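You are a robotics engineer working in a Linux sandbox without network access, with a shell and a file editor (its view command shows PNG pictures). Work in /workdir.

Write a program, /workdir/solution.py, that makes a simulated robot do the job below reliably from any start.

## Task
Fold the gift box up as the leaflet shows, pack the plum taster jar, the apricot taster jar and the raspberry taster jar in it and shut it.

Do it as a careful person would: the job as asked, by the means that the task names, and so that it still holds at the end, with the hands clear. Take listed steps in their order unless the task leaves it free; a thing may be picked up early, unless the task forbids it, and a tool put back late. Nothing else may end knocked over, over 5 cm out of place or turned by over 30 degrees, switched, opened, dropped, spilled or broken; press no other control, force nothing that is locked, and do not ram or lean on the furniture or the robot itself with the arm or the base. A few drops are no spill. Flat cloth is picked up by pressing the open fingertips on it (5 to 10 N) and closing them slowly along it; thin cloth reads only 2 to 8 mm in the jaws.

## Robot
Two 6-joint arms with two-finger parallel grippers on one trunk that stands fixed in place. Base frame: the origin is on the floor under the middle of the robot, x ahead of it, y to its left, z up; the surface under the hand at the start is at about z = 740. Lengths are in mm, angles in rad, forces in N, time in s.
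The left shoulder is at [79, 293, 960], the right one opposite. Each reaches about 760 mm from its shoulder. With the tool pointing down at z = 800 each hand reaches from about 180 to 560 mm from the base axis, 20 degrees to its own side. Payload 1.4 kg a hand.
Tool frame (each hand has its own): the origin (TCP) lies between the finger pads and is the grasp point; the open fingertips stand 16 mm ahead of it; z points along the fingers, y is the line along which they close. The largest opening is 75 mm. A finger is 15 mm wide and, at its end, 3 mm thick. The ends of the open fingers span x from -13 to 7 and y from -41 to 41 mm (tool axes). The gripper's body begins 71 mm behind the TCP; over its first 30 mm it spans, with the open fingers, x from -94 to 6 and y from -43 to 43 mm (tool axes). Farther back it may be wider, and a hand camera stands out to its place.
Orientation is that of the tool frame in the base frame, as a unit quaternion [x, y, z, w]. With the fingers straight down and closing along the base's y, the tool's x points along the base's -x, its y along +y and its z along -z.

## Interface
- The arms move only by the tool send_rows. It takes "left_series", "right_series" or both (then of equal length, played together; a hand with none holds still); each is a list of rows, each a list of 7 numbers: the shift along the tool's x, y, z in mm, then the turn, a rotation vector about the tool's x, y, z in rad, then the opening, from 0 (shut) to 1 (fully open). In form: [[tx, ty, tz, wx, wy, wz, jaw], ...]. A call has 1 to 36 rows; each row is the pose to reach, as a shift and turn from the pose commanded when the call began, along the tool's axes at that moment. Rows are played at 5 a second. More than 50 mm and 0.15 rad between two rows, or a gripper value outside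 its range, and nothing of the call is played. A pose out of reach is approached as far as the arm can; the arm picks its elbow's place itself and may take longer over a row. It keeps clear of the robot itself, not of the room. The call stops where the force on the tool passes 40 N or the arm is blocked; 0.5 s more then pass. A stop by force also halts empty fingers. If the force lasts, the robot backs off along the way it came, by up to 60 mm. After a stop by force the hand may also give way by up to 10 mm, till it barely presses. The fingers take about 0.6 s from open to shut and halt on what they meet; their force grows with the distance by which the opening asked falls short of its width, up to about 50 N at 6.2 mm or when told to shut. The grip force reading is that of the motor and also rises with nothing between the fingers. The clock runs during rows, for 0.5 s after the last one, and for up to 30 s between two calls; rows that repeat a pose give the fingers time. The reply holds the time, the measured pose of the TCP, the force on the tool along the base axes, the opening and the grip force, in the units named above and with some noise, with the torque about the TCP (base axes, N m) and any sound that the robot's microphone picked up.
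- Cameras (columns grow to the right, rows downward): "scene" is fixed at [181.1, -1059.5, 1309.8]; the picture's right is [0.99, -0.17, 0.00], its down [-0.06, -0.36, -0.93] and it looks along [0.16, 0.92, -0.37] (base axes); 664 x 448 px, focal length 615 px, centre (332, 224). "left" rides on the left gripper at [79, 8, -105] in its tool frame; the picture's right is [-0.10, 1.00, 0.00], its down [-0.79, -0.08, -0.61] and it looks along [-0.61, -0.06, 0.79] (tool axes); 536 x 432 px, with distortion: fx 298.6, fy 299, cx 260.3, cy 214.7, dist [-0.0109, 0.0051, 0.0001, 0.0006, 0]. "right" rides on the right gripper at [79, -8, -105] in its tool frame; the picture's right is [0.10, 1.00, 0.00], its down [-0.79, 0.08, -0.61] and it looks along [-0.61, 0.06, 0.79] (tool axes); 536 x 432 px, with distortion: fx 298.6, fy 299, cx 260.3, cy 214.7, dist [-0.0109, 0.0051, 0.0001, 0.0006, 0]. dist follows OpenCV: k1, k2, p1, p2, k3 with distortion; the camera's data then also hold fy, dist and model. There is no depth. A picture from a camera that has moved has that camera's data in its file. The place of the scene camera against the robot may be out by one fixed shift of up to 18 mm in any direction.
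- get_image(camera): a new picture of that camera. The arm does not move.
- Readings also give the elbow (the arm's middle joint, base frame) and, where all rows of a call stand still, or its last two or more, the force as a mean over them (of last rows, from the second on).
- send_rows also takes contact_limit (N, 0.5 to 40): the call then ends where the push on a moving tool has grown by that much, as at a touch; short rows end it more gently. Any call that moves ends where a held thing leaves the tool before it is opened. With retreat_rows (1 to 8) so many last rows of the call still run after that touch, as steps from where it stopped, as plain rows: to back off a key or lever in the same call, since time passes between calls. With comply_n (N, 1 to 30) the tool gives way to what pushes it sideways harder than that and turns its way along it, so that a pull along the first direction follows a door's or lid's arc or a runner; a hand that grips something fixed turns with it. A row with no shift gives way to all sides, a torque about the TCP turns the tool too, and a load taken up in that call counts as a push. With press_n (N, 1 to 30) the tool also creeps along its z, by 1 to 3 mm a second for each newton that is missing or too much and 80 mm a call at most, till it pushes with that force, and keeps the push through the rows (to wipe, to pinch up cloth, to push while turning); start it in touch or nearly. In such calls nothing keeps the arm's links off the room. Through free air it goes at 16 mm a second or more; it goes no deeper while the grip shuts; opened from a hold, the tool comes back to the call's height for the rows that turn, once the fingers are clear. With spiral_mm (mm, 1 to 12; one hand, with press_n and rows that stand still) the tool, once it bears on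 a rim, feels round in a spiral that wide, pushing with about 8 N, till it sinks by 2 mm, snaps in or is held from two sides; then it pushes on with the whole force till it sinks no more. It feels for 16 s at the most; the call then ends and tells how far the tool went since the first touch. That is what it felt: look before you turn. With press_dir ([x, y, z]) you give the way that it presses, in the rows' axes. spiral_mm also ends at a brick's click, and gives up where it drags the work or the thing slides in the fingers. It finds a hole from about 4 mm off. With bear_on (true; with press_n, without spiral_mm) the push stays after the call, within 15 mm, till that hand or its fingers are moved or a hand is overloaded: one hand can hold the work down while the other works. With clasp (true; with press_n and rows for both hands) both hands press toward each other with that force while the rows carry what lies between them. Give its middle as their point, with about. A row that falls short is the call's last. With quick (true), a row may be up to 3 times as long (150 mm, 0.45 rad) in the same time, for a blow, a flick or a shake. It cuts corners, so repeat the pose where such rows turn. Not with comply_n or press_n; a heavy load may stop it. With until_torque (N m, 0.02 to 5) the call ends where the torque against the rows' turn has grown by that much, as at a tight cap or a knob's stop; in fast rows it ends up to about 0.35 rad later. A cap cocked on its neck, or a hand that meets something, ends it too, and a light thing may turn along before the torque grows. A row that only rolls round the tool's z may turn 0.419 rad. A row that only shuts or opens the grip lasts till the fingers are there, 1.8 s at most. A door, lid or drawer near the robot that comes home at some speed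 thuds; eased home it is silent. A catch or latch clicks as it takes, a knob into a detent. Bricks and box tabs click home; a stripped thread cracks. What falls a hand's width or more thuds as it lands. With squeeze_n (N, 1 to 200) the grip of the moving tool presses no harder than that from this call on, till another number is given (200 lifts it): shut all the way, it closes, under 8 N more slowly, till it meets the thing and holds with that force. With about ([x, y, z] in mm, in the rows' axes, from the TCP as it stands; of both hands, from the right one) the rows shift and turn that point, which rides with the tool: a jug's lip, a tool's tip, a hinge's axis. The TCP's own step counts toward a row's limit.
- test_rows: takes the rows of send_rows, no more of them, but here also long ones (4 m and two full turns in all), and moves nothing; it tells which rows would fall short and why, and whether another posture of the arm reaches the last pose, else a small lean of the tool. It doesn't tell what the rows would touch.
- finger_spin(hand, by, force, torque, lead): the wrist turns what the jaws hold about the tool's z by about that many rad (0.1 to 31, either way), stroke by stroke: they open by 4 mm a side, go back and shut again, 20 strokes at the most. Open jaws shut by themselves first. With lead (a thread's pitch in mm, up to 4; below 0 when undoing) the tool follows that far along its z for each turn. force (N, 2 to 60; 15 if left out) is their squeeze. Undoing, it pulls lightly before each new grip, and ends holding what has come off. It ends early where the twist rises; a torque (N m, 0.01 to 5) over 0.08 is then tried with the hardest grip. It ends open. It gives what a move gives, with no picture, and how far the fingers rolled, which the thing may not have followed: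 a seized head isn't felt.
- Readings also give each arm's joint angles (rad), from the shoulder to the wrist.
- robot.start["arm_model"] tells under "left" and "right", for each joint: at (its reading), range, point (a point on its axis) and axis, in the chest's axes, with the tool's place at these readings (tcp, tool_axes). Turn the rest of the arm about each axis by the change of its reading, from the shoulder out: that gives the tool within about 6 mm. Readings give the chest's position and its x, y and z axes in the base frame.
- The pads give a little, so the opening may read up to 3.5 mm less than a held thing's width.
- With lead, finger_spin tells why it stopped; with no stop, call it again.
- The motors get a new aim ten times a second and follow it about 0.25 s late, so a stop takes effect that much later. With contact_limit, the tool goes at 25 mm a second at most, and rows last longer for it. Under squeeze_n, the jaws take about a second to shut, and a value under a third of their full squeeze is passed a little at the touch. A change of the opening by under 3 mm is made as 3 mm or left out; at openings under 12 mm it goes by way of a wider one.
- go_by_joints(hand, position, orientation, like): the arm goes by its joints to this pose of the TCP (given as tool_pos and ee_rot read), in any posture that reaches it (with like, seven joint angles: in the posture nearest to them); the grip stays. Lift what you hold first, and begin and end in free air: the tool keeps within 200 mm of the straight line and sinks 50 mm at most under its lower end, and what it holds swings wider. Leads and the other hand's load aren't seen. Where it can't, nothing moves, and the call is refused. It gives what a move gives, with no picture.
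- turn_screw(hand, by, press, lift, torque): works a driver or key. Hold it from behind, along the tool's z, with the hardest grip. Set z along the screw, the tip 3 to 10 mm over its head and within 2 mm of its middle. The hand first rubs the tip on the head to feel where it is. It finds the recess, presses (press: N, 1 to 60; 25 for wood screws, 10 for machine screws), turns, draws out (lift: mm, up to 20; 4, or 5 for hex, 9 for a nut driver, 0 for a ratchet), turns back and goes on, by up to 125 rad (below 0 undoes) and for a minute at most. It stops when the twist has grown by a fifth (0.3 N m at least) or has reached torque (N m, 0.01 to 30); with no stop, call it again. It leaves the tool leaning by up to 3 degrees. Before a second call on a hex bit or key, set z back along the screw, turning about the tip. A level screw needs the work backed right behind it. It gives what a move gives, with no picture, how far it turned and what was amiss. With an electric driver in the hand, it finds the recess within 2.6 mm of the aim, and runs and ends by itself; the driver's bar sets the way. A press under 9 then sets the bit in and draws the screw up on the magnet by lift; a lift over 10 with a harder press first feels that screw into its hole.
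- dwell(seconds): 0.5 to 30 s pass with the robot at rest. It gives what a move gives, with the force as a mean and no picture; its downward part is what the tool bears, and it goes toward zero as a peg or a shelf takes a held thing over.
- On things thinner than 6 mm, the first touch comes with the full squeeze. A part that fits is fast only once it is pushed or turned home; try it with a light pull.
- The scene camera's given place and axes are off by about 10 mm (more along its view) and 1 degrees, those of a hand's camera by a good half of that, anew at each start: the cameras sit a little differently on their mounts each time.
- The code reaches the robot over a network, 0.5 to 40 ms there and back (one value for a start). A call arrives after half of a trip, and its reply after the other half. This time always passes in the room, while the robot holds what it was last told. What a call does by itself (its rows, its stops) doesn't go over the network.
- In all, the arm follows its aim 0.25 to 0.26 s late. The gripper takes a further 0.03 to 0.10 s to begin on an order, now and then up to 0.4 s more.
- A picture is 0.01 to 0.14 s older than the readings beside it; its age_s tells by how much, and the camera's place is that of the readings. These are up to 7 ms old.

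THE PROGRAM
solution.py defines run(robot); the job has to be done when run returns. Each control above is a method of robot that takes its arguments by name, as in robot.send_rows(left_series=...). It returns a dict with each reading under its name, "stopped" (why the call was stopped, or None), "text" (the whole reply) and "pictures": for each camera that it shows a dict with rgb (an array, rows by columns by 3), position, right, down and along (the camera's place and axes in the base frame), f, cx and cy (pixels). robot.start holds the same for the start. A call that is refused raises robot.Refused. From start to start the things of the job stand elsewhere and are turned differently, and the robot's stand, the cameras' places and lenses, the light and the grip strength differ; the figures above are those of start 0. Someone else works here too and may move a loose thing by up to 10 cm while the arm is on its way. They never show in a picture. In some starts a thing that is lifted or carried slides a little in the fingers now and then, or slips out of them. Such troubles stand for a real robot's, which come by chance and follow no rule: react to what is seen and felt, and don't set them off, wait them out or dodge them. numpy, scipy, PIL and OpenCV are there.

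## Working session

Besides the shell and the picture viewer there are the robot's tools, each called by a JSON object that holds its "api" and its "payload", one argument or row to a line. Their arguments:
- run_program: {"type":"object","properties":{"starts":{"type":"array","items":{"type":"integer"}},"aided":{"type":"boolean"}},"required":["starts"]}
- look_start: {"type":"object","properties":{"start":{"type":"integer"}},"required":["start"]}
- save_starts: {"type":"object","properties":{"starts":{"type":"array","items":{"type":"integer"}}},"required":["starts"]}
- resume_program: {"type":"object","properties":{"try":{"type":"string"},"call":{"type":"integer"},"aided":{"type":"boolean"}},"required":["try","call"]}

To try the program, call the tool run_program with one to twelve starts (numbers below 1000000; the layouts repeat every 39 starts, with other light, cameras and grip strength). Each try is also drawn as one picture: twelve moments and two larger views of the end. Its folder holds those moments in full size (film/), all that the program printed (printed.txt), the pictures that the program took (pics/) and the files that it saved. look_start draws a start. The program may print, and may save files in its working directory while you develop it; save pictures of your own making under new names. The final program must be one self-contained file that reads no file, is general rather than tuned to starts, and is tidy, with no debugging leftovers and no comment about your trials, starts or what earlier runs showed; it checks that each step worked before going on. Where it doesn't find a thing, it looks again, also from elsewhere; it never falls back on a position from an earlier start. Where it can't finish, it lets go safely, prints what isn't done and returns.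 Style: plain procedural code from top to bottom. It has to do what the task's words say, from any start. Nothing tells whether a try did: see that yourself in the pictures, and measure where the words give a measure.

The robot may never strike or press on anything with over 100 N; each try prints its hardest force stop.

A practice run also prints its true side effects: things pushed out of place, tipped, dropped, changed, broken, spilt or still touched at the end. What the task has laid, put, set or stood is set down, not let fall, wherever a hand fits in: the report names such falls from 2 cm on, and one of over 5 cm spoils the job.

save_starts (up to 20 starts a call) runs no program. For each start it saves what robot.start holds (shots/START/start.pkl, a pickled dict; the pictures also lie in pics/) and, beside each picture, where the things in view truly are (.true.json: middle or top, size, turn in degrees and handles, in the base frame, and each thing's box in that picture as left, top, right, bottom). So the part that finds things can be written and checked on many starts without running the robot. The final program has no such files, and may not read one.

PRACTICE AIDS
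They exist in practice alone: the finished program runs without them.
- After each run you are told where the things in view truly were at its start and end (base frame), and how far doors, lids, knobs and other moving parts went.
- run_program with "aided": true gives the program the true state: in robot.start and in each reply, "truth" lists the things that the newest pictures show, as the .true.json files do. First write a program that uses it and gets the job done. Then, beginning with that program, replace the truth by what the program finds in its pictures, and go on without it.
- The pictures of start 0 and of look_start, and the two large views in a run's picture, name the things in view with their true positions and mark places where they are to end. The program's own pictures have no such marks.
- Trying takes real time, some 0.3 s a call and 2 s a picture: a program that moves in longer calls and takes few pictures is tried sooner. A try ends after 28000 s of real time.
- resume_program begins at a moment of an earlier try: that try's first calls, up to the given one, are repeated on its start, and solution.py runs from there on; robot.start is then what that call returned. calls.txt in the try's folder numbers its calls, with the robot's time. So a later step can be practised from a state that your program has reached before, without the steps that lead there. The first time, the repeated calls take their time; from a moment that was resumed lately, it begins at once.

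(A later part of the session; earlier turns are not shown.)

```bash
cd /workdir; cat src/c_see.py src/d_fold.py
```

```text
# ---------------------------------------------------------------- seeing

def lens(picture):
    return dict(C=V(*picture['position']), R=V(picture['right'], picture['down'], picture['along']).T,
                f=V(picture['f'], picture.get('fy', picture['f'])), c=V(picture['cx'], picture['cy']),
                d=V(*picture.get('dist', np.zeros(5))))


def project(cam, P):
    q = (P - cam['C']) @ cam['R']
    x, y = q[..., 0] / np.maximum(q[..., 2], 5), q[..., 1] / np.maximum(q[..., 2], 5)
    k1, k2, p1, p2, k3 = cam['d']
    r = np.minimum(x * x + y * y, 3)
    g = 1 + r * (k1 + r * (k2 + r * k3))
    u = np.stack([x * g + 2 * p1 * x * y + p2 * (r + 2 * x * x), y * g + p1 * (r + 2 * y * y) + 2 * p2 * x * y], -1)
    return np.clip(u * cam['f'] + cam['c'], -4000, 4000)


def sample(image, u, outside=0):
    w = u.reshape(-1, u.shape[-2], 2).astype(np.float32)
    out = cv2.remap(image, w[..., 0], w[..., 1], cv2.INTER_LINEAR, borderMode=cv2.BORDER_CONSTANT, borderValue=outside)
    return out.reshape(u.shape[:-1] + image.shape[2:])


def normals(cam, P, T):
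    u = project(cam, P)
    t = unit(project(cam, P + T) - u)
    return u, np.stack([t[:, 1], -t[:, 0]], 1)


def find_steps(level, inside, outside, u, n, reach):
    """Along each normal, the offset at which a run of `inside` pixels turns into one of `outside` pixels."""
    s = np.arange(-reach - 4, reach + 4.1, .5)
    L, A, B = (sample(image, u[:, None] + n[:, None] * s[:, None]) for image in (level, inside, outside))
    k, rows = np.arange(8, len(s) - 8), np.arange(len(u))
    fits = (A[:, k - 4] + A[:, k - 6] + A[:, k - 8]) * (B[:, k + 4] + B[:, k + 6] + B[:, k + 8]) > 4.5
    score = fits * np.maximum(L[:, k - 2] - L[:, k + 2], 0) * (1 - .4 * np.abs(s[k]) / reach)
    near = k[score.argmax(1)][:, None] + np.arange(-4, 5)
    w = np.maximum(L[rows[:, None], near - 1] - L[rows[:, None], near + 1], 0) ** 2 + 1e-9
    return (w * s[near]).sum(1) / w.sum(1), score.max(1) > 0


def solve(residual, x, prior, cov, free, scale):
    """A robust Gauss-Newton step on the free values of x; gives x, its covariance and the residuals."""
    r0 = residual(x)
    J = np.zeros((len(r0), len(x)))
    for i in free:
        J[:, i] = (residual(x + 1e-5 * (np.arange(len(x)) == i)) - r0) / 1e-5
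    root = np.linalg.cholesky(cov)
    A, r, r0 = J @ root, r0, r0 + J @ (prior - x)
    for _ in range(4):
        w = 1 / (scale ** 2 + r * r)
        inverse = np.linalg.inv(A.T @ (A * w[:, None]) + np.eye(len(x)))
        u = -inverse @ (A.T @ (w * r0))
        r = r0 + A @ u
    return prior + root @ u, root @ inverse @ root.T, r


def finger_outline(gap):
    g, P, T = gap / 2, [], []
    back = V((2, g + 27.5, -50), (2, g + 19.1, -30), (2, g + 10, -9.5), (2, g + 7.7, 2), (2, g + 5.6, 13))
    end = V((3.3, g + 3.4, 16.6), (3.3, g + 1, 16.6))
    pad = V((1, g, 13.6), (-6.2, g, 12.7), (-16.7, g, .9), (-21.4, g, -5.3), (-31.7, g, -20.5))
    for line, step in ((back, 3), (end, .4), (pad, 2.5)):
        p, t = along(line, step)
        P += [p, p * [1, -1, 1]]
        T += [-t, t * [1, -1, 1]]
    return np.vstack(P), np.vstack(T)


def fit_mount(picture, p, R, gap):
    """A hand camera's place in the tool frame: as given, and as the outline of the open fingers shows it."""
    cam = lens(picture)
    cam.update(C=(cam['C'] - p) @ R, R=R.T @ cam['R'])

    def moved(v):
        return dict(cam, C=cam['C'] + v[:3], R=turn(v[3:]) @ cam['R'])

    light = cv2.GaussianBlur(picture['rgb'].max(2).astype(np.float32), (0, 0), .8)
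    P, T = finger_outline(gap)
    n = normals(cam, P, T)[1][::3]
    shifts = np.stack(np.meshgrid(*[np.arange(-21, 22, 1.5)] * 3), -1).reshape(-1, 1, 3)
    u = project(cam, P[::3] - shifts)
    contrast = sample(np.log(light + 5), u + 4 * n, 0) - sample(np.log(light + 5), u - 4 * n, 9)
    v = np.r_[shifts[np.clip(contrast, -.3, .6).mean(1).argmax(), 0], 0, 0, 0]
    u, n = normals(moved(v), P, T)
    limit = np.sqrt(np.median(sample(light, u[None] + 5 * n)) * np.median(sample(light, u[None] - 5 * n)))
    dark = (light < limit).astype(np.float32)
    for reach in (6, 3, 2):
        u, n = normals(moved(v), P, T)
        s, good = find_steps(-light, dark, 1 - dark, u, n, reach)
        seen = u + n * s[:, None]
        v = solve(lambda w: ((project(moved(w), P) - seen) * n).sum(1)[good], v, np.zeros(6),
                  np.diag([900] * 3 + [4e-5] * 3), range(6), reach / 2)[0]
    return cam, moved(v)


def colours(rgb):
    """Which pixels are card and which table, judged against the table's green in this picture."""
    image = cv2.GaussianBlur(rgb.astype(np.float32), (0, 0), 1.) + 3
    a, b = np.log(image[..., 0] / image[..., 1]), np.log(image[..., 2] / image[..., 1])
    lit = image[..., 1] > 28
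    green, brown = lit & (a - .35 * b < .045) & (a + b < -.15), lit & (a - .35 * b > .25)
    if green.mean() > .03:
        a0, b0 = np.median(a[green]), np.median(b[green])
    elif brown.any():
        a0, b0 = np.median(a[brown]) - .36, np.median(b[brown]) + .19
    else:
        a0, b0 = -.12, -.24
    a, b = a - a0, b - b0
    table = lit & (a < .12) & (a > -.15) & (np.abs(b) < .14) & (a + b < .17)
    card = lit & (a > .24) & (a < .62) & (b < -.08) & (b > -.5)
    return dict(level=image[..., 0] - image[..., 1] * np.exp(a0 + .18), card=card.astype(np.float32),
                table=table.astype(np.float32), a=a, b=b, light=image[..., 1])


def snap(camera):
    """A new picture, with its colours and what is needed to place its camera."""
    return view_of(camera, S['robot'].get_image(camera=camera)['pictures'][camera])


def view_of(camera, picture):
    view = dict(colours(picture['rgb']), camera=camera, rgb=picture['rgb'], lens=lens(picture))
    if camera in HANDS:
        given, fitted = S['mount'][camera]
        R = view['lens']['R'] @ given['R'].T
        view.update(q=joints_for(camera, view['lens']['C'] - R @ given['C'], R), lens=fitted)
    return view


def camera_of(view, x):
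    """The view's camera in the base frame, as the values x have it."""
    cam, e = view['lens'], x[ERRORS[view['camera']]]
    if view['camera'] == 'scene':
        return dict(cam, C=cam['C'] + e[:3], R=turn(e[3:]) @ cam['R'])
    p, R = true_pose(view['camera'], view['q'], x)
    M = R @ turn(e[12:15])
    return dict(cam, C=p + R @ TIP + M @ (cam['C'] - TIP), R=M @ cam['R'])


def camera_on_box(view, x):
    cam, axes = camera_of(view, x), rz(x[2])
    return dict(cam, C=(cam['C'] - V(x[0], x[1], TABLE)) @ axes, R=axes.T @ cam['R'])


def card_mask(cam, frames, shape):
    """Where the box covers a picture of twice the size."""
    mask = np.zeros((shape[0] * 2, shape[1] * 2), np.uint8)
    for name, (R, t) in frames.items():
        a, b = (np.round(project(cam, (OUTLINES[name] + z * UP) @ R.T + t) * 8 + 2).astype(np.int32) for z in (0, 3))
        for polygon in [a, b] + [np.array([a[i], a[i + 1], b[i + 1], b[i]]) for i in range(len(a) - 1)]:
            cv2.fillPoly(mask, [polygon], 1, shift=2)
    return mask


def silhouette(cam, angles, shape):
    """The rims' points on the box's silhouette: place on the blank, pixel, outward normal and panel."""
    frames = folded(angles)
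    mask, out = card_mask(cam, frames, shape), []
    for i, (name, (R, t)) in enumerate(frames.items()):
        P, T = RIMS[name]
        u, n = normals(cam, P @ R.T + t, T @ R.T)
        n *= np.sign(((project(cam, (P + np.cross(T, UP)) @ R.T + t) - u) * n).sum(1))[:, None]
        top = project(cam, (P + 3 * UP) @ R.T + t)
        upper = ((top - u) * n).sum(1) > 0
        P, u = P + np.outer(upper, 3 * UP), np.where(upper[:, None], top, u)
        covered = sample(mask, np.array([u + 2 * n, u + 4 * n]) * 2 + .5, 1).any(0)
        ahead = (P @ R.T + t - cam['C']) @ cam['R'][:, 2] > 25
        out.append(np.c_[P, u, n, np.full(len(P), i)][ahead & ~covered])
    out = np.vstack(out)
    return out[:, :3], out[:, 3:5], out[:, 5:7], out[:, 7].astype(int)


def fit_box(view, x, reaches):
    """Moves the belief, beginning at x, till the box's silhouette lies on the card's edges in the view."""
    free = np.r_[BOX, FOLDS, ERRORS[view['camera']]]
    cov, hits = S['cov'], 0
    for reach in reaches:
        P, u, n, owner = silhouette(camera_on_box(view, x), x[FOLDS], view['card'].shape)
        if len(P) < 10:
            break
        s, good = find_steps(view['level'], view['card'], view['table'], u, n, reach)
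        P, seen, n, owner = P[good], (u + n * s[:, None])[good], n[good], owner[good]

        def residual(y):
            R, t = (np.array(part)[owner] for part in zip(*folded(y[FOLDS]).values()))
            return ((project(camera_on_box(view, y), np.einsum('nij,nj->ni', R, P) + t) - seen) * n).sum(1)

        x, cov, r = solve(residual, x, S['x'], S['cov'], free, max(reach / 3, 1.5))
        hits = int((np.abs(r) < 1.5).sum())
    return x, cov, hits


def learn(view, reaches=(24, 12, 6, 3, 2)):
    if view['camera'] in HANDS:
        play = ERRORS[view['camera']][15:]
        loosen(play, PLAY, 0)
    S['x'], S['cov'], hits = fit_box(view, S['x'], reaches)
    return hits


def look(camera):
    return learn(snap(camera))


# ---------------------------------------------------------------- folding
# The work frame is the box's own, turned by quarter turns to lie nearest to the base frame. Its flaps then point
# to the left and right, and each is worked by the hand of its side. `out` counts toward that hand's side.

def work_axes():
    return rz((S['x'][2] + 45) % 90 - 45)


def spot(hand, ahead, out, z):
    return on_box(0, 0, 0) + work_axes() @ V(ahead, out * SIDE[hand], z)


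def push(hand, ahead, out, up):
    return work_axes() @ V(ahead, out * SIDE[hand], up)


def leaning(hand, pitch, inward, yaw=0):
    """The fingers point ahead by `pitch` and toward the other hand's side by `inward`."""
    return work_axes() @ tool(yaw * SIDE[hand], pitch, -inward * SIDE[hand])


def outer_tip(hand, gap):
    return TIP + V(0, SIDE[hand] * gap / 2, 0)


def inner_tip(hand, gap):
    return TIP - V(0, SIDE[hand] * gap / 2, 0)


def touch_down(P, force):
    return [to(P + 10 * UP), to(P - 3 * UP, v=4.5), to(), to(F=-force * UP)]


def hold(hand, ahead, out, R, force=14, z=3):
    P = spot(hand, ahead, out, z)
    return go(hand, to(P + 80 * UP, R, 0, ZERO, TIP, v=45), *touch_down(P, force))


def let_go(hand):
    go(hand, to(F=ZERO), to(S['aim'][hand]['P'] + 90 * UP, v=30), rest(hand))


def arc(hand, ahead, crease, angle, radius, moment=0, z=1.5):
    """The waypoint on the underside of a flap that stands at this angle, pushing with the crease's moment."""
    s, c = sincos(angle)
    return dict(P=spot(hand, ahead, crease + radius * c + 1.5 * s, z + radius * s - 1.5 * c),
                F=push(hand, 0, -s, c) * moment / radius)


def face(name, x, y, z, angle, force=0):
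    """The waypoint at a point of a panel folded to this angle, pushing on its outer face."""
    angles = S['x'][FOLDS]
    angles[CREASES.index(name)] = angle
    R, t = folded(angles)[name]
    return dict(P=on_box(*(R @ V(x, y, z) + t)), F=box_axes() @ R[:, 2] * force)


def prise(hand, ahead, pin_at, edge, pitch, roll):
    """Bends a flat flap up a little: one finger pins the card by its crease, the other grips its edge and rolls."""
    grip = edge - pin_at
    wide = min(75, grip + 11)
    go(hand, to(spot(hand, ahead, pin_at, 80), leaning(hand, pitch, 4), wide, ZERO, inner_tip(hand, wide), v=45),
       to(spot(hand, ahead, pin_at, 28)), to())
    look(hand)
    pin = spot(hand, ahead, pin_at, 3)
    go(hand, *touch_down(pin, 20))
    go(hand, to(pin - 3 * UP, gap=0, t=inner_tip(hand, grip), n=3), to(n=3), squeeze_n=16); st('shut', hand)
    held = S['aim'][hand]['gap'] = max(opening(hand) - roll / 6, 0)
    go(hand, to(R=leaning(hand, pitch, -roll), F=-16 * UP)); st('rolled', hand)
    go(hand, to(gap=min(75, held + 16), n=2), to(F=ZERO), to(pin + 35 * UP), squeeze_n=200)
    go(hand, to(spot(hand, ahead, edge + 20, 70), leaning(hand, 5, 45), 40, t=outer_tip(hand, 40), v=35), to())


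def wedge(hand, ahead, edge):
    return [to(spot(hand, ahead, edge + 14, 14), leaning(hand, 5, 45), 40, ZERO, outer_tip(hand, 40)),
            to(spot(hand, ahead, edge + 10, 1.5), v=5), to(spot(hand, ahead, edge - 8, 1.5), v=5)]


def press_crease(hand, ahead, radius, pitch):
    """Presses an over-folded wall down from above, which sets its crease, and lets it rise again."""
    go(hand, to(arc(hand, ahead, 54, 143, radius)['P'], leaning(hand, pitch, 16), F=push(hand, 0, -1, -9)),
       to(arc(hand, ahead, 54, 152, radius)['P'], F=push(hand, 0, -3, -24)), to(n=6)); st('pressed', hand)
    go(hand, to(**arc(hand, ahead, 54, 143, radius, 200)),
       *[to(**arc(hand, ahead, 54, a, radius), R=leaning(hand, pitch, 30)) for a in (130, 115, 100, 88)])


def raise_back_wall(hand):
    other = OTHER[hand]
    prise(hand, -10, 205.7, 264, 15, 32); lk(hand, ['tuck'], [12])
    hold(other, 20, 35, leaning(other, 5, 50), 20); st('hold', other)
    go(hand, *wedge(hand, -10, 263)); st('under', hand)
    go(hand, *[to(**arc(hand, -10, 54, a, r, 190), v=30) for a, r in (
        (2, 201), (5, 200), (10, 199), (16, 198), (24, 196), (32, 194), (40, 191), (50, 188), (60, 185), (70, 185),
        (80, 185), (90, 185), (100, 185), (108, 185))]); st('108', hand)
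    go(hand, to(F=ZERO), *[to(**arc(hand, -10, 54, a, r), v=40) for a, r in ((95, 187), (80, 190), (65, 195), (60, 225), (58, 260))],
       to(spot(hand, -10, 290, 160), v=40), to(spot(hand, -10, 270, 100), leaning(hand, 5, 65), 0, t=TIP, v=40))
    lk(hand, ['back', 'lid', 'tuck'], [43, 2, 15])
    go(hand, to(spot(hand, -10, 125, 35), v=30),
       *[to(**arc(hand, -10, 54, a, 50, 200 * min(1, (a - 40) / 50)), R=leaning(hand, 5, 65 - (a - 50) * .35))
         for a in range(50, 141, 10)], to(F=push(hand, 0, -1, -6))); st('140', hand)
    go(other, to(F=ZERO), to(spot(other, 20, 50, 14)), to(spot(other, 20, 200, 70), v=35), rest(other)); st('alone', hand)
    press_crease(hand, -10, 49, 10)
    go(hand, to(spot(hand, -10, 110, 55), leaning(hand, 5, 50)), to(spot(hand, -10, 220, 90), v=35))
    lk(hand, ['back', 'lid', 'tuck'], [83, 2, 15])
    go(hand, rest(hand))


def over_lid(hand):
    """Waypoints from the hand's rest, over the standing lid, to above the base."""
    return [to(V(330, 250 * SIDE[hand], 1000), tool(0, 20), v=45), to(spot(hand, 10, -5, 240), leaning(hand, 33, 4), v=45),
            to(spot(hand, 15, -15, 170), leaning(hand, 24, 3), v=45), to(spot(hand, 5, -13, 90), leaning(hand, 16, -4), v=45),
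            to(spot(hand, 5, 6, 40), leaning(hand, 7, -3))]


def raise_front_wall(hand):
    other = OTHER[hand]
    go(other, to(gap=0), *over_lid(other), to(R=leaning(other, 2, -1)),
       *touch_down(spot(other, 5, 7, 3), 23)); st('hold', other)

    def sweep(a, r, moment):
        gap = max(20, 40 - a / 4)
        return to(**arc(hand, -26, 54, a, r, moment), R=leaning(hand, min(25, 5 + a / 5), min(58, 45 + a / 8), min(25, a / 4)),
                  gap=gap, t=outer_tip(hand, gap))

    go(hand, to(spot(hand, -26, 140, 70), leaning(hand, 5, 45), 40, ZERO, outer_tip(hand, 40), v=45), *wedge(hand, -26, 108)); st('under', hand)
    go(hand, *[sweep(a, max(43, 48 - a / 6), 195) for a in (8, 16, 24, 32, *range(40, 151, 10))], to(F=push(hand, 0, -1, -7))); st('140', hand)
    go(other, to(F=ZERO), *over_lid(other)[::-1], rest(other)); st('alone', hand)
    press_crease(hand, -26, 46, 8)
    go(hand, to(spot(hand, -26, 68, 75)), to(spot(hand, -26, 130, 100), v=35)); lk(hand, ['front'], [85])
    go(hand, rest(hand))
```

```bash
cd /workdir; cat src/e_side.py src/dbg.py src/x9.py src/x3.py; cat mk2 state.sh pr.sh
```

```text
def turn_box(hand, goal):
    """Takes the box by its front wall and sets it with the lid away from the robot."""
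    start, grip = S['x'][:3].copy(), V(-40 * SIDE[hand], -57, 28)
    go(hand, *over_lid(hand)[:2], to(on_box(*grip) + 70 * UP, leaning(hand, 18, 0), 50, v=45), to(on_box(*grip)), to())
    go(hand, to(gap=0, n=4), squeeze_n=20)
    way = []
    for u in (1 - np.cos(np.linspace(.3, np.pi, 20))) / 2:
        x, y, yaw = start + V(*(goal - start)[:2], wrap(goal[2] - start[2])) * u
        way.append(to(V(x, y, TABLE + 1) + rz(yaw) @ grip, rz(yaw - start[2]) @ leaning(hand, 18 * (1 - u), 0)))
    go(hand, *way, to(n=2)); st('turned', hand)
    go(hand, to(gap=50, n=3), to(S['aim'][hand]['P'] + 70 * UP), squeeze_n=200)
    loosen(BOX, V(8, 8, 3), goal)


def fold_ear(hand, wall):
    name, s, d = f'{hand} {wall} ear', SIDE[hand], 1 if wall == 'back' else -1

    def sweep(a, force):
        tilt = max(0, a - 100) * .2 * d + 13 * (d > 0)
        return to(**face(name, -s * np.interp(a, (30, 90), (137, 133)), d * np.interp(a, (90, 170), (77, 68)), -6, a, force),
                  R=work_axes() @ tool(-90 * s, tilt, -s * np.interp(a, (40, 110), (53, 45))))

    P = face(name, -s * 137, d * 77, -22, fold(name))['P']
    go(hand, to(P + push(hand, 0, 60, 50), sweep(0, 0)['R'], 0, ZERO, TIP, v=45), to(P),
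       *[sweep(a, 1.4) for a in range(-10, 171, 15)], to(n=2)); st('ear', hand)
    go(hand, *[sweep(a, 0) for a in (145, 125, 105, 85, 65)], to(spot(hand, 0, 190, 80), v=35))
    lk(hand, [name], [82])


def draw_walls_in(hand):
    """Sets the front and back walls upright: the fingers' edges press on both ears and draw them together."""
    R = work_axes() @ rz(-5 * SIDE[hand]) @ tool(90 * SIDE[hand], 0, -52 * SIDE[hand])
    go(hand, to(spot(hand, 0, 190, 110), leaning(hand, 10, 45)), to(spot(hand, 0, 150, 100), R, 70, t=V(-19, 0, -3), v=45))
    for wide in (72, 62):
        go(hand, to(spot(hand, 0, 99, 70), gap=wide, n=2), to(), to(spot(hand, 0, 99, 50), v=5), to(F=-7 * UP),
           to(spot(hand, 0, 99, 45), gap=30, n=7), to()); st('in', hand)
        go(hand, to(F=ZERO), to(spot(hand, 0, 99, 70)))
    go(hand, to(spot(hand, 0, 170, 100), v=35))
    lk(hand, ['front', 'back'], [86, 85])


def hold_box(hand, force=16):
    hold(hand, -8, 45, leaning(hand, 22, 12), force)


def leave_box(hand):
    return [to(F=ZERO), to(spot(hand, -14, 45, 90), v=30), to(spot(hand, -60, 130, 150), v=45), rest(hand)]


def raise_side(hand):
    go(hand, to(spot(hand, 0, 240, 70), leaning(hand, 5, 45), 40, ZERO, outer_tip(hand, 40), v=45), *wedge(hand, 0, 204)); st('under', hand)
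    go(hand, *[to(**arc(hand, 0, 98.3, a, r, 110), v=30) for a, r in (
        (3, 97), (8, 96), (15, 95), (24, 94), (34, 93), (45, 92), (56, 92), (67, 92), (78, 92), (90, 92))]); st('97', hand)
    go(hand, to(F=ZERO), *[to(**arc(hand, 0, 98.3, a, r), v=40) for a, r in ((75, 96), (60, 102), (48, 110), (45, 150))],
       to(spot(hand, 0, 250, 70), leaning(hand, 10, 55), 0, t=TIP, v=35))
    lk(hand, [f'{hand} outer', f'{hand} top', f'{hand} inner'], [40, 3, 8])


def roll_side(hand):
    """One finger rolls the wall top and the inner wall over the ears; the other ends behind the outer wall."""
    def finger(out, z, gap, lean, outward=0, up=0, **pace):
        return to(spot(hand, -2, out, z), leaning(hand, 22, lean), gap, push(hand, 0, outward, up), inner_tip(hand, gap), **pace)

    go(hand, finger(180, 25, 0, 62, v=30), finger(162, 31, 0, 62), finger(152, 44, 0, 60, -1, 1), finger(137, 58, 10, 58, -1.2, .8),
       finger(120, 66, 20, 58, -1.4), finger(102, 68, 30, 58, -1.8, -.5), finger(97, 68, 32, 58, -6, -2, n=3),
       finger(91, 66, 32, 58, -6, -5, n=2), finger(87, 61, 32, 58, -4, -9, n=2))
    clicked = False
    for shut in (7.6, 8.2, 7.2, 7.8, None):
        go(hand, finger(83, 53, 32, 58, -3, -20, n=3), to(n=3)); st('ridge', hand)
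        if clicked or 'click' in S['reply']['text'] or not shut:
            break
        go(hand, finger(82, 53, 34, 50, -2, -7), finger(76, 50, 36, 36, -1, -5), finger(70, 43, 38, 20, 0, -4), finger(69, 34, 38, 8, .5, -3)); st('b', hand)
        go(hand, finger(75, 27, 30, 0, 1, -2), finger(82, 25, 20, 0)); st('c', hand)
        go(hand, to(spot(hand, -2, 95, 39), gap=shut, t=V(-8, 0, 4)), to(n=4)); st('pinch', hand); print(S['reply'][hand + '_finger_force'])
        go(hand, to(F=-18 * UP), to(spot(hand, 4, 95, 36), F=-27 * UP, n=3), to(n=2)); st('slid', hand)
        clicked = 'click' in S['reply']['text']
        go(hand, to(spot(hand, -2, 95, in_box(at(hand))[2] + 5), F=ZERO))
        open_jaws(hand, 17); st('open', hand)
        go(hand, finger(84, 36, 17, 4, -1.5), finger(82, 48, 22, 28, -2), finger(82, 58, 32, 58, -2.5)); st('back', hand)
    go(hand, to(F=ZERO), to(spot(hand, -10, 115, 95)), to(spot(hand, -10, 190, 110), v=40))
    lk(hand, [f'{hand} outer', f'{hand} top', f'{hand} inner'], [90, 90, 90])


# ---- dev only
import pickle, json
np.set_printoptions(precision=1,suppress=True,linewidth=200)
T={}; LOG=[]
TN={'front':'front wall','back':'back wall','lid':'lid','tuck':'tuck flap'}
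for _s in ('left ','right '): TN.update({_s+'front ear':_s+'front ear',_s+'back ear':_s+'back ear',_s+'wing':_s+'lid wing',_s+'outer':_s+'outer wall',_s+'top':_s+'wall top',_s+'inner':_s+'inner wall'})
LIVE=[]
def truth(): return LIVE
class Spy:
    def __init__(s,r): s.r=r; s.start=r.start; s.Refused=r.Refused; s.note(r.start)
    def note(s,r):
        if r.get('truth'):
            LIVE[:]=[t['name'] for t in r['truth']]
            for t in r['truth']: T[t['name']]=t
        return r
    def __getattr__(s,k):
        def f(**a):
            N[0]+=1; return s.note(getattr(s.r,k)(**a))
        return f
N=[0]; STATES={}
def mark():
    if 'dry' not in S and 'aim' in S: STATES[N[0]]=pickle.dumps(({k:v for k,v in S.items() if k not in('robot','reply')},T,N[0]))
def tang(n): truth(); return T.get('gift box '+TN[n],{}).get('now',0)
def tpose(): truth(); b=T['gift box']; return V(*b['centre'][:2],b['yaw'])
def short(n): return ''.join(w[0] for w in n.split()) if ' ' in n else n
def st(tag='',h=None):
    live=truth(); s=f"#{N[0]} {tag}"
    if h:
        d=S['aim'][h]; p,R=hand_pose(h)
        s+=f" tip{in_box(at(h))} err{(at(h)-d['P'])@box_axes()} rot{np.degrees(turn_vector(R@d['R'].T))@box_axes()} op{opening(h)}"
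    if 'gift box' in T:
        s+=f" box{tpose()} t{T['gift box']['tilt']} de{S['x'][:3]-tpose()} "
        s+=' '.join(f"{short(n)}{'=' if 'gift box '+TN[n] in live else '?'}{tang(n):.0f}"+(f"({fold(n):.0f})" if abs(fold(n)-tang(n))>3 else '') for n in CREASES if abs(tang(n))>=1.5 or abs(fold(n)-tang(n))>3)
    if S['reply'].get('stopped'): s+=' STOP '+S['reply']['stopped'][:60]
    for k in S['reply']:
        if 'out of reach' in k: s+=' SHORT '+k[:5]+str(S['reply'][k])[:80]
        if 'sound' in k or 'heard' in k: s+=f" SOUND {S['reply'][k]}"
    print(s)
def cheat(pose=True,sd=2):
    truth()
    if pose: loosen(BOX,V(2,2,.7),tpose())
    for n in CREASES: loosen(FOLD[n],sd if abs(tang(n))>1 else .3,tang(n))
def overlay(view,x=None):
    x=S['x'] if x is None else x
    im=np.clip(view['rgb'][...,::-1]*1.4,0,255).astype(np.uint8); cam=camera_on_box(view,x)
    for n,(R,t) in folded(x[FOLDS]).items():
        P=(RIMS[n][0]+1.5*UP)@R.T+t
        for u in project(cam,P[(P-cam['C'])@cam['R'][:,2]>20]): cv2.circle(im,tuple(np.round(u*4).astype(int).tolist()),3,(0,0,255),-1,cv2.LINE_AA,2)
    return im
_learn=learn
def learn(view,*a,**k):
    if 'dry' in S: return 99
    truth(); before=(S['x'].copy(),S['cov'].copy()); hits=_learn(view,*a,**k)
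    LOG.append(dict(view={k:view[k] for k in ('camera','rgb','lens','q') if k in view},before=before,after=S['x'].copy(),truth={n:dict(t) for n,t in T.items()},live=truth(),time=S['reply']['time'],gap={h:opening(h) for h in HANDS}))
    cv2.imwrite(f"v{len(LOG):03d}.jpg",overlay(view)); return hits
_move=move
def move(plans,**k):
    mark(); ok=_move(plans,**k); truth()
    if not ok: st('   !',list(plans)[0])
    return ok
def save():
    pickle.dump(LOG,open('log.pkl','wb'))
def run(robot):
    try: job(Spy(robot))
    finally:
        if 'dry' not in S: save()
        if QUIET[0] and 'dry' not in S: print(' '*3200)
QUIET=[1]
def O(yaw=0,lx=0,ly=0): return box_axes()@tool(yaw,lx,ly)
def BF(x,y,z): return box_axes()@V(x,y,z)
def wake2(robot):
    """start from any moment"""
    S.update(robot=robot,reply=robot.start,sent={},lag={},mount={},aim={h:dict(gap=opening0(robot,h),t=TIP) for h in HANDS}); first_belief()
    for h in HANDS: take_up_readings(h)
    for h in HANDS: w=rest(h); swing(h,w['P'],w['R'])
    move({h:[to(gap=75,n=4)] for h in HANDS})
    for h in HANDS:
        S['mount'][h]=fit_mount(robot.get_image(camera=h)['pictures'][h],*read_pose(h),opening(h))
    snap('scene'); cheat()
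def opening0(robot,h): return min(75.,robot.start[h+'_opening'])
def calibrate():
    c=on_box(0,40,0)
    for h in HANDS:
        s=SIDE[h]
        for d,R in [(V(-20,s*90,170),tool(0,10,0)),(V(20,s*30,110),tool(-s*90,15,-s*25)),(V(-70,s*130,100),tool(s*15,0,s*15)),(V(30,s*20,70),tool(-s*30,30,0))]:
            go(h,to(c+d,R,v=45),to()); n=look(h)
        st(f'cal {n}',h); go(h,to(c+V(0,s*100,190),tool(0,20),v=45),rest(h))
    look('scene')
import base64,zlib
def save():
    pickle.dump(LOG,open('log.pkl','wb'))
    pickle.dump((S['x'],S['cov'],S['mount']),open('belief.pkl','wb')); mark(); pickle.dump(STATES,open('states.pkl','wb'))
def wake3(robot,home=True):
    S.update(robot=robot,reply=robot.start,sent={},lag={},aim={h:dict(gap=opening0(robot,h),t=TIP) for h in HANDS})
    S['x'],S['cov'],S['mount']=pickle.loads(zlib.decompress(base64.b64decode(BELIEF)))
    for h in HANDS: take_up_readings(h)
    for h in HANDS:
        w=rest(h) if home else S['aim'][h]; swing(h,w['P'],w['R'])
    snap('scene'); cheat()

_snap=snap
def snap(c): mark(); return _snap(c)
def wake4(robot):
    s,t,N[0]=pickle.loads(zlib.decompress(base64.b64decode(STATE)))
    S.update(s,robot=robot,reply=robot.start); T.update(t)
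    if 'dry' in S: robot.r.c={h:[*S['sent'][h],S['aim'][h]['gap']/75] for h in HANDS}
def lk(h,names,guess,sd=8,box=3):
    loosen(BOX,V(box,box,box/2))
    for n,g in zip(names,guess): loosen(FOLD[n],sd,g)
    n=look(h); st(f'look {n}')

CHEAT=[0]
_lk=lk
def lk(h,*a,**k):
    if not CHEAT[0]: return _lk(h,*a,**k)
    if 'dry' in S:
        for n,g in zip(*a[:2]): loosen(FOLD[n],1,g)
        return
    snap(h); snap('scene'); cheat(); st('seen')
def job(robot):
    wake4(robot); CHEAT[0]=1
    draw_walls_in('right')
    for h in ('right','left'):
        o=OTHER[h]
        if h=='left':
            move({h:leave_box(h),o:[rest(o)]}); hold_box(o)
        raise_side(h); roll_side(h)
    move({o:leave_box(o),h:[rest(h)]}); lk('left',[],[])
def job(robot):
    N[0]=33; wake3(robot)
    prise('right', 22, 46, 108.7, 12, 32); lk('right', ['front'], [11]); go('right',rest('right'))
    raise_back_wall('left'); raise_front_wall('right'); snap('scene'); st('end')
#!/bin/bash
cd /workdir; cat src/a_geom.py src/b_move.py src/c_see.py $(for f in "$@"; do echo src/$f.py; done) > solution.py; python3 -m py_compile solution.py
#!/bin/bash
# dev only: inline the state of run $1 after call $2
python3 - "$1" "$2" <<'P'
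import sys,pickle,base64,zlib,os,glob
d=glob.glob(f'/workdir/runs/{sys.argv[1]}_*')[0]
open('/workdir/src/sta.py','w').write("STATE=%r\n"%base64.b64encode(zlib.compress(pickle.load(open(d+'/states.pkl','rb'))[int(sys.argv[2])])))
P
#!/bin/bash
cat /workdir/runs/$1_*/printed.txt | sed 's/ de\[[^]]*\]//; s/tuck?17//; s/([0-9-]*)//g; s/rot\[[^]]*\]//; s/[lr][fb]e[=?][0-9]* //g; s/  */ /g' | cut -c1-230 | sed -n "${2:-1,200}p"
```

{"api": "resume_program", "payload": {
  "try": "045_start10",
  "call": 121,
  "aided": true
}}

```text
start 10: the program ran to its end; ended at 434 s after 81 calls; force stops 0; side effects: none; picture: runs/051_start10/film.png
truly, at the start (base frame, mm): gift box middle [369.0, -13.0, 741.0], turned -93.0 degrees; plum taster jar middle [291.0, 211.0, 758.0], turned 40.0 degrees; gift box inside top [373.0, -13.0, 743.0], turned -93.0 degrees; apricot taster jar middle [475.0, 266.0, 758.0], turned 54.0 degrees; raspberry taster jar middle [398.0, -356.0, 758.0], turned 122.0 degrees; gift box right wall top middle [360.0, -169.0, 741.0], turned to 0.0 degrees (shut 90.0, open 0.0); gift box right inner wall middle [358.0, -199.0, 741.0], turned to 0.0 degrees (shut 90.0, open 0.0); gift box left inner wall middle [381.0, 174.0, 741.0], turned to 0.0 degrees (shut 90.0, open 0.0); gift box right outer wall middle [362.0, -138.0, 741.0], turned to -0.0 degrees (shut 90.0, open 0.0); gift box left wall top middle [379.0, 144.0, 741.0], turned to 0.0 degrees (shut 90.0, open 0.0); gift box left outer wall middle [377.0, 113.0, 741.0], turned to -0.0 degrees (shut 90.0, open 0.0); gift box right front ear middle [282.0, -126.0, 741.0], turned to -0.0 degrees (shut 90.0, open 0.0); gift box left front ear middle [297.0, 111.0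, 741.0], turned to -0.0 degrees (shut 90.0, open 0.0); gift box right back ear middle [442.0, -136.0, 741.0], turned to 0.0 degrees (shut 90.0, open 0.0); gift box left back ear middle [457.0, 101.0, 741.0], turned to 0.0 degrees (shut 90.0, open 0.0); gift box right lid wing middle [525.0, -129.0, 741.0], turned to 0.0 degrees (shut 90.0, open 0.0)
truly, at the end (base frame, mm): gift box middle [429.0, -27.0, 741.0], turned -90.0 degrees; plum taster jar middle [340.0, 496.0, 758.0], turned 40.0 degrees; gift box inside top [433.0, -27.0, 743.0], turned -90.0 degrees; apricot taster jar middle [341.0, 400.0, 758.0], turned 54.0 degrees; raspberry taster jar middle [404.0, -360.0, 758.0], turned 109.0 degrees; gift box right wall top middle [429.0, -122.0, 797.0], turned to 89.8 degrees (shut 90.0, open 0.0); gift box right lid wing middle [486.0, -134.0, 850.0], turned to 0.1 degrees (shut 90.0, open 0.0); gift box right outer wall middle [429.0, -126.0, 769.0], turned to 89.5 degrees (shut 90.0, open 0.0); gift box left wall top middle [428.0, 68.0, 796.0], turned to 92.9 degrees (shut 90.0, open 0.0); gift box left lid wing middle [486.0, 80.0, 850.0], turned to 0.3 degrees (shut 90.0, open 0.0); gift box left outer wall middle [428.0, 71.0, 769.0], turned to 89.5 degrees (shut 90.0, open 0.0); gift box left inner wall middle [428.0, 64.0, 769.0], turned to 86.4 degrees (shut 90.0, open 0.0); gift box front wall middle [374.0, -27.0, 769.0], turned to 89.4 degrees (shut 90.0, open 0.0); gift box left back ear middle [459.0, 68.0, 768.0], turned to 89.5 degrees (shut 90.0, open 0.0); gift box tuck flap middle [484.0, -27.0, 925.0], turned to 12.8 degrees (shut 90.0, open 0.0); gift box lid middle [486.0, -27.0, 849.0], turned to -1.4 degrees (shut 90.0, open 0.0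)
truly, parts that move: gift box right wall top turns from 90 (shut) to 0 (open) degrees: 0 at the start, 0 to 94.4 on the way, 89.8 at the end; gift box right inner wall turns from 90 (shut) to 0 (open) degrees: 0 at the start, 0 to 111.8 on the way, 89.5 at the end; gift box left inner wall turns from 90 (shut) to 0 (open) degrees: 0 at the start, 0 to 109.6 on the way, 86.4 at the end; gift box right outer wall turns from 90 (shut) to 0 (open) degrees: -0 at the start, -0 to 91 on the way, 89.5 at the end; gift box left wall top turns from 90 (shut) to 0 (open) degrees: 0 at the start, 0 to 99.1 on the way, 92.9 at the end; gift box left outer wall turns from 90 (shut) to 0 (open) degrees: -0 at the start, -0 to 90.4 on the way, 89.5 at the end; gift box right front ear turns from 90 (shut) to 0 (open) degrees: -0 at the start, -0 to 103.4 on the way, 89.4 at the end; gift box left front ear turns from 90 (shut) to 0 (open) degrees: -0 at the start, -0 to 90 on the way, 89.5 at the end
```

```bash
cd /workdir; ./pr.sh 051; ls runs/051_start10
```

```text
#123 in tip[98.9 -7.9 47.4] err[-0.1 -7.9 2.4] op29.8 box[428. -28. -90.] t0 front=92 back=81 li?14 ri=16
#125 in tip[ 99.9 -14.2 47.4] err[ 0.9 -14.2 2.4] op29.9 box[428. -27. -90.] t0 front=93 back=85 li?14 ri=16
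#129 seen box[428. -27. -90.] t0 front=87 back=85 li?14 ri=16
#130 under tip[196.4 0.5 2. ] err[0.4 0.5 0.5] op38.6 box[428. -27. -90.] t0 front=87 back=85 li?14 ri=16
#131 97 tip[96.8 -2. 93.9] err[-3. -2. 0.4] op38.8 box[428. -27. -90.] t0 front=87 back=84 li?14 ro=75 rt=8 ri=30
#134 seen box[428. -27. -90.] t0 front=87 back=84 li=14 ro?75 ri=18
#136 ridge tip[ 81.2 -15.3 43.6] err[ -1.8 -13.3 -9.4] op32.8 box[428. -27. -90.] t0 front=86 back=83 li?14 ro=90 rt=88 ri=35
#137 b tip[67.1 -9.7 31. ] err[-1.9 -7.7 -3. ] op38.2 box[428. -27. -90.] t0 front=86 back=85 li?14 ro=88 rt=94 ri=46
#138 c tip[79.6 -7.4 25.7] err[-2.4 -5.4 0.7] op19.9 box[428. -27. -90.] t0 front=86 back=85 li?14 ro=89 rt=93 ri=69
#139 pinch tip[94.3 -5.9 39.9] err[-0.7 -3.9 0.9] op8.7 box[428. -27. -90.] t0 front=86 back=85 li?14 ro=90 rt=68 ri=112
39.6
#140 slid tip[ 94. -15.9 27. ] err[ -1. -19.9 -9. ] op8.7 box[428. -27. -90.] t0 front=86 back=85 li?14 ro=90 rt=69 ri=111
#142 open tip[90. -2.8 37.2] err[-5. -0.8 5.2] op16.7 box[428. -27. -90.] t0 front=86 back=85 li?14 ro=89 rt=71 ri=98
#143 back tip[80.4 -7. 56.3] err[-1.6 -5. -1.7] op32.5 box[428. -27. -90.] t0 front=86 back=85 li?14 ro=90 rt=53 ri=67
#144 ridge tip[ 81.7 -12. 41.6] err[ -1.3 -10. -11.4] op34.0 box[428. -27. -90.] t0 front=86 back=85 li?14 ro=88 rt=90 ri=58
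#145 b tip[ 74.7 -13.1 25.1] err[ 5.7 -11.1 -8.9] op38.9 box[428. -27. -90.] t0 front=86 back=85 li?14 ro=88 rt=70 ri=87
#146 c tip[82.8 -8.2 22. ] err[ 0.8 -6.2 -3. ] op20.2 box[428. -27. -90.] t0 front=86 back=85 li?14 ro=89 rt=74 ri=95
#147 pinch tip[94.5 -6.3 36.1] err[-0.5 -4.3 -2.9] op8.7 box[428. -27. -90.] t0 front=86 back=85 li?14 ro=90 rt=70 ri=110
34.4
#148 slid tip[ 94.4 -16.7 22.8] err[ -0.6 -20.7 -13.2] op8.7 box[428. -27. -90.] t0 front=86 back=85 li?14 ro=90 rt=70 ri=110
#150 open tip[94.6 -5. 27.5] err[-0.4 -3. -0.3] op16.7 box[428. -27. -90.] t0 front=86 back=85 li?14 ro=90 rt=69 ri=109
#151 back tip[82. -3.8 57.3] err[ 0. -1.8 -0.7] op33.2 box[428. -27. -90.] t0 front=86 back=85 li?14 ro=87 rt=54 ri=67
#152 ridge tip[ 83.4 -10.8 43. ] err[ 0.4 -8.8 -10. ] op33.0 box[428. -27. -90.] t0 front=86 back=85 li?14 ro=83 rt=67 ri=62
#153 b tip[ 74.2 -12.5 26.6] err[ 5.2 -10.5 -7.4] op36.6 box[428. -27. -90.] t0 front=86 back=85 li?14 ro=88 rt=69 ri=87
#154 c tip[82.7 -7.6 21.6] err[ 0.7 -5.6 -3.4] op19.7 box[428. -27. -90.] t0 front=86 back=85 li?14 ro=89 rt=73 ri=96
#155 pinch tip[94.6 -5.4 36. ] err[-0.4 -3.4 -3. ] op8.7 box[428. -27. -90.] t0 front=86 back=85 li?14 ro=90 rt=69 ri=111
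33.2
#156 slid tip[ 94.3 -16.1 22.8] err[ -0.7 -20.1 -13.2] op8.7 box[428. -27. -90.] t0 front=86 back=85 li?14 ro=90 rt=69 ri=111
#158 open tip[94.2 -4.8 30.5] err[-0.8 -2.8 2.7] op16.7 box[428. -27. -90.] t0 front=86 back=85 li?14 ro=90 rt=70 ri=109
#159 back tip[81.3 -4.4 56.4] err[-0.7 -2.4 -1.6] op32.3 box[428. -27. -90.] t0 front=86 back=85 li?14 ro=88 rt=53 ri=67
#160 ridge tip[82.7 -9.8 42.7] err[ -0.3 -7.8 -10.3] op33.7 box[428. -27. -90.] t0 front=86 back=85 li?14 ro=86 rt=77 ri=59
#161 b tip[ 74.8 -12.4 25.8] err[ 5.8 -10.4 -8.2] op38.4 box[428. -27. -90.] t0 front=86 back=85 li?14 ro=88 rt=69 ri=88
#162 c tip[82.8 -8.2 21.1] err[ 0.8 -6.2 -3.9] op19.7 box[428. -27. -90.] t0 front=86 back=85 li?14 ro=89 rt=73 ri=97
#163 pinch tip[94.7 -6.1 35.6] err[-0.3 -4.1 -3.4] op9.2 box[428. -27. -90.] t0 front=86 back=85 li?14 ro=90 rt=69 ri=111
7.7
#164 slid tip[ 94. -16.7 19.6] err[ -1. -20.7 -16.4] op8.8 box[428. -27. -90.] t0 front=86 back=85 li?14 ro=90 rt=81 ri=100 SOUND click, click
#166 open tip[92.6 -3.6 24.6] err[-2.4 -1.6 -0. ] op16.8 box[428. -27. -90.] t0 front=88 back=87 li?14 ro=90 rt=81 ri=99
#167 back tip[80.6 -3.6 56.9] err[-1.4 -1.6 -1.1] op33.3 box[428. -27. -90.] t0 front=88 back=88 li?14 ro=90 rt=80 ri=99
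#168 ridge tip[ 81.5 -13.3 42.9] err[ -1.5 -11.3 -10.1] op33.0 box[428. -27. -90.] t0 front=88 back=88 li?14 ro=89 rt=90 ri=90
#171 seen box[428. -27. -90.] t0 front=88 back=88 li=14 ro=90 rt=90 ri?89
#174 under tip[-199.3 -0.8 1.5] err[-3.3 -0.8 0. ] op40.0 box[428. -27. -90.] t0 front=88 back=88 lid=-2 tuck?14 li=14 ro=90 rt=90 ri?89
#175 97 tip[-96.3 -1.8 96.2] err[ 3.5 -1.8 2.7] op40.0 box[428. -27. -90.] t0 front=88 back=88 lid=-2 tuck?14 lo=78 lt=8 li=26 ro=90 rt=90 ri?89
#178 seen box[428. -27. -90.] t0 front=88 back=88 lid=-2 tuck?14 lo?36 li=16 ro=90 rt=90 ri=89
#180 ridge tip[-84.2 -9.1 43.4] err[-1.2 -7.1 -9.6] op33.7 box[428. -27. -90.] t0 front=88 back=88 lid?-2 tuck?14 lo=90 lt=99 li=25 ro=90 rt=90 ri=89
#181 b tip[-69. -6.9 32.3] err[ 0. -4.9 -1.7] op38.2 box[428. -27. -90.] t0 front=88 back=88 lid?-2 tuck?14 lo=90 lt=99 li=38 ro=90 rt=90 ri=89
#182 c tip[-81.2 -5.5 28.1] err[ 0.8 -3.5 3.1] op20.2 box[428. -27. -90.] t0 front=88 back=88 lid?-2 tuck?14 lo=90 lt=98 li=60 ro=90 rt=90 ri=89
#183 pinch tip[-92.6 -4.4 42.3] err[ 2.4 -2.4 3.3] op15.5 box[428. -27. -90.] t0 front=88 back=88 lid?-2 tuck?14 lo=90 lt=80 li=86 ro=90 rt=90 ri=89
37.8
#184 slid tip[-96.8 -12.2 30.8] err[ -1.8 -16.2 -5.2] op14.8 box[428. -27. -90.] t0 front=88 back=88 lid?-2 tuck?14 lo=90 lt=77 li=91 ro=90 rt=90 ri=89
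#186 open tip[-92. -1.4 42.5] err[3. 0.6 6.8] op16.7 box[428. -27. -90.] t0 front=87 back=87 lid?-2 tuck?14 lo=90 lt=70 li=109 ro=90 rt=90 ri=89
#187 back tip[-83.9 -3.7 55.5] err[-1.9 -1.7 -2.5] op32.6 box[428. -27. -90.] t0 front=88 back=87 lid?-2 tuck?14 lo=89 lt=58 li=65 ro=90 rt=90 ri=89
#188 ridge tip[-86.1 -8.2 41.5] err[ -3.1 -6.2 -11.5] op34.2 box[428. -27. -90.] t0 front=88 back=87 lid?-2 tuck?14 lo=89 lt=98 li=54 ro=90 rt=90 ri=89
#189 b tip[-75.1 -12. 24.1] err[ -6.1 -10. -9.9] op38.9 box[428. -27. -90.] t0 front=88 back=87 lid?-2 tuck?14 lo=88 lt=73 li=82 ro=90 rt=90 ri=89
#190 c tip[-82.2 -7.7 21.5] err[-0.2 -5.7 -3.5] op20.2 box[428. -27. -90.] t0 front=88 back=87 lid?-2 tuck?14 lo=89 lt=76 li=89 ro=90 rt=90 ri=89
#191 pinch tip[-96.2 -6. 35.5] err[-1.2 -4. -3.5] op9.2 box[428. -27. -90.] t0 front=88 back=87 lid?-2 tuck?14 lo=90 lt=70 li=110 ro=90 rt=90 ri=89
10.0
#192 slid tip[-99.6 -15.4 11.6] err[ -4.6 -19.4 -24.4] op9.4 box[428. -27. -90.] t0 front=89 back=88 lid?-2 tuck?14 lo=90 lt=87 li=94 ro=90 rt=90 ri=90 SOUND click, click
#194 open tip[-97.9 -9.6 17.6] err[-2.9 -7.6 0.9] op17.2 box[428. -27. -90.] t0 front=89 back=88 lid?-2 tuck?14 lo=90 lt=86 li=94 ro=90 rt=90 ri=90
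#195 back tip[-83.9 -3.6 54.7] err[-1.9 -1.6 -3.3] op31.8 box[428. -27. -90.] t0 front=89 back=89 lid?-2 tuck?14 lo=90 lt=86 li=94 ro=90 rt=90 ri=90
#196 ridge tip[-85.4 -8.4 42.9] err[ -2.4 -6.4 -10.1] op33.5 box[428. -27. -90.] t0 front=89 back=89 lid?-2 tuck?14 lo=90 lt=94 li=86 ro=90 rt=90 ri=90
#199 seen box[428. -27. -90.] t0 front=89 back=89 lid=-2 tuck?14 lo=90 lt=93 li=86 ro=90 rt=90 ri=90
#202 seen box[429. -27. -90.] t0 front=89 back?89 tuck=13 lo=90 lt=93 li=86 ro=90 rt=90 ri?90
 
belief.pkl
calls.txt
film
film.png
log.pkl
pics
printed.txt
solution.py
states.pkl
```

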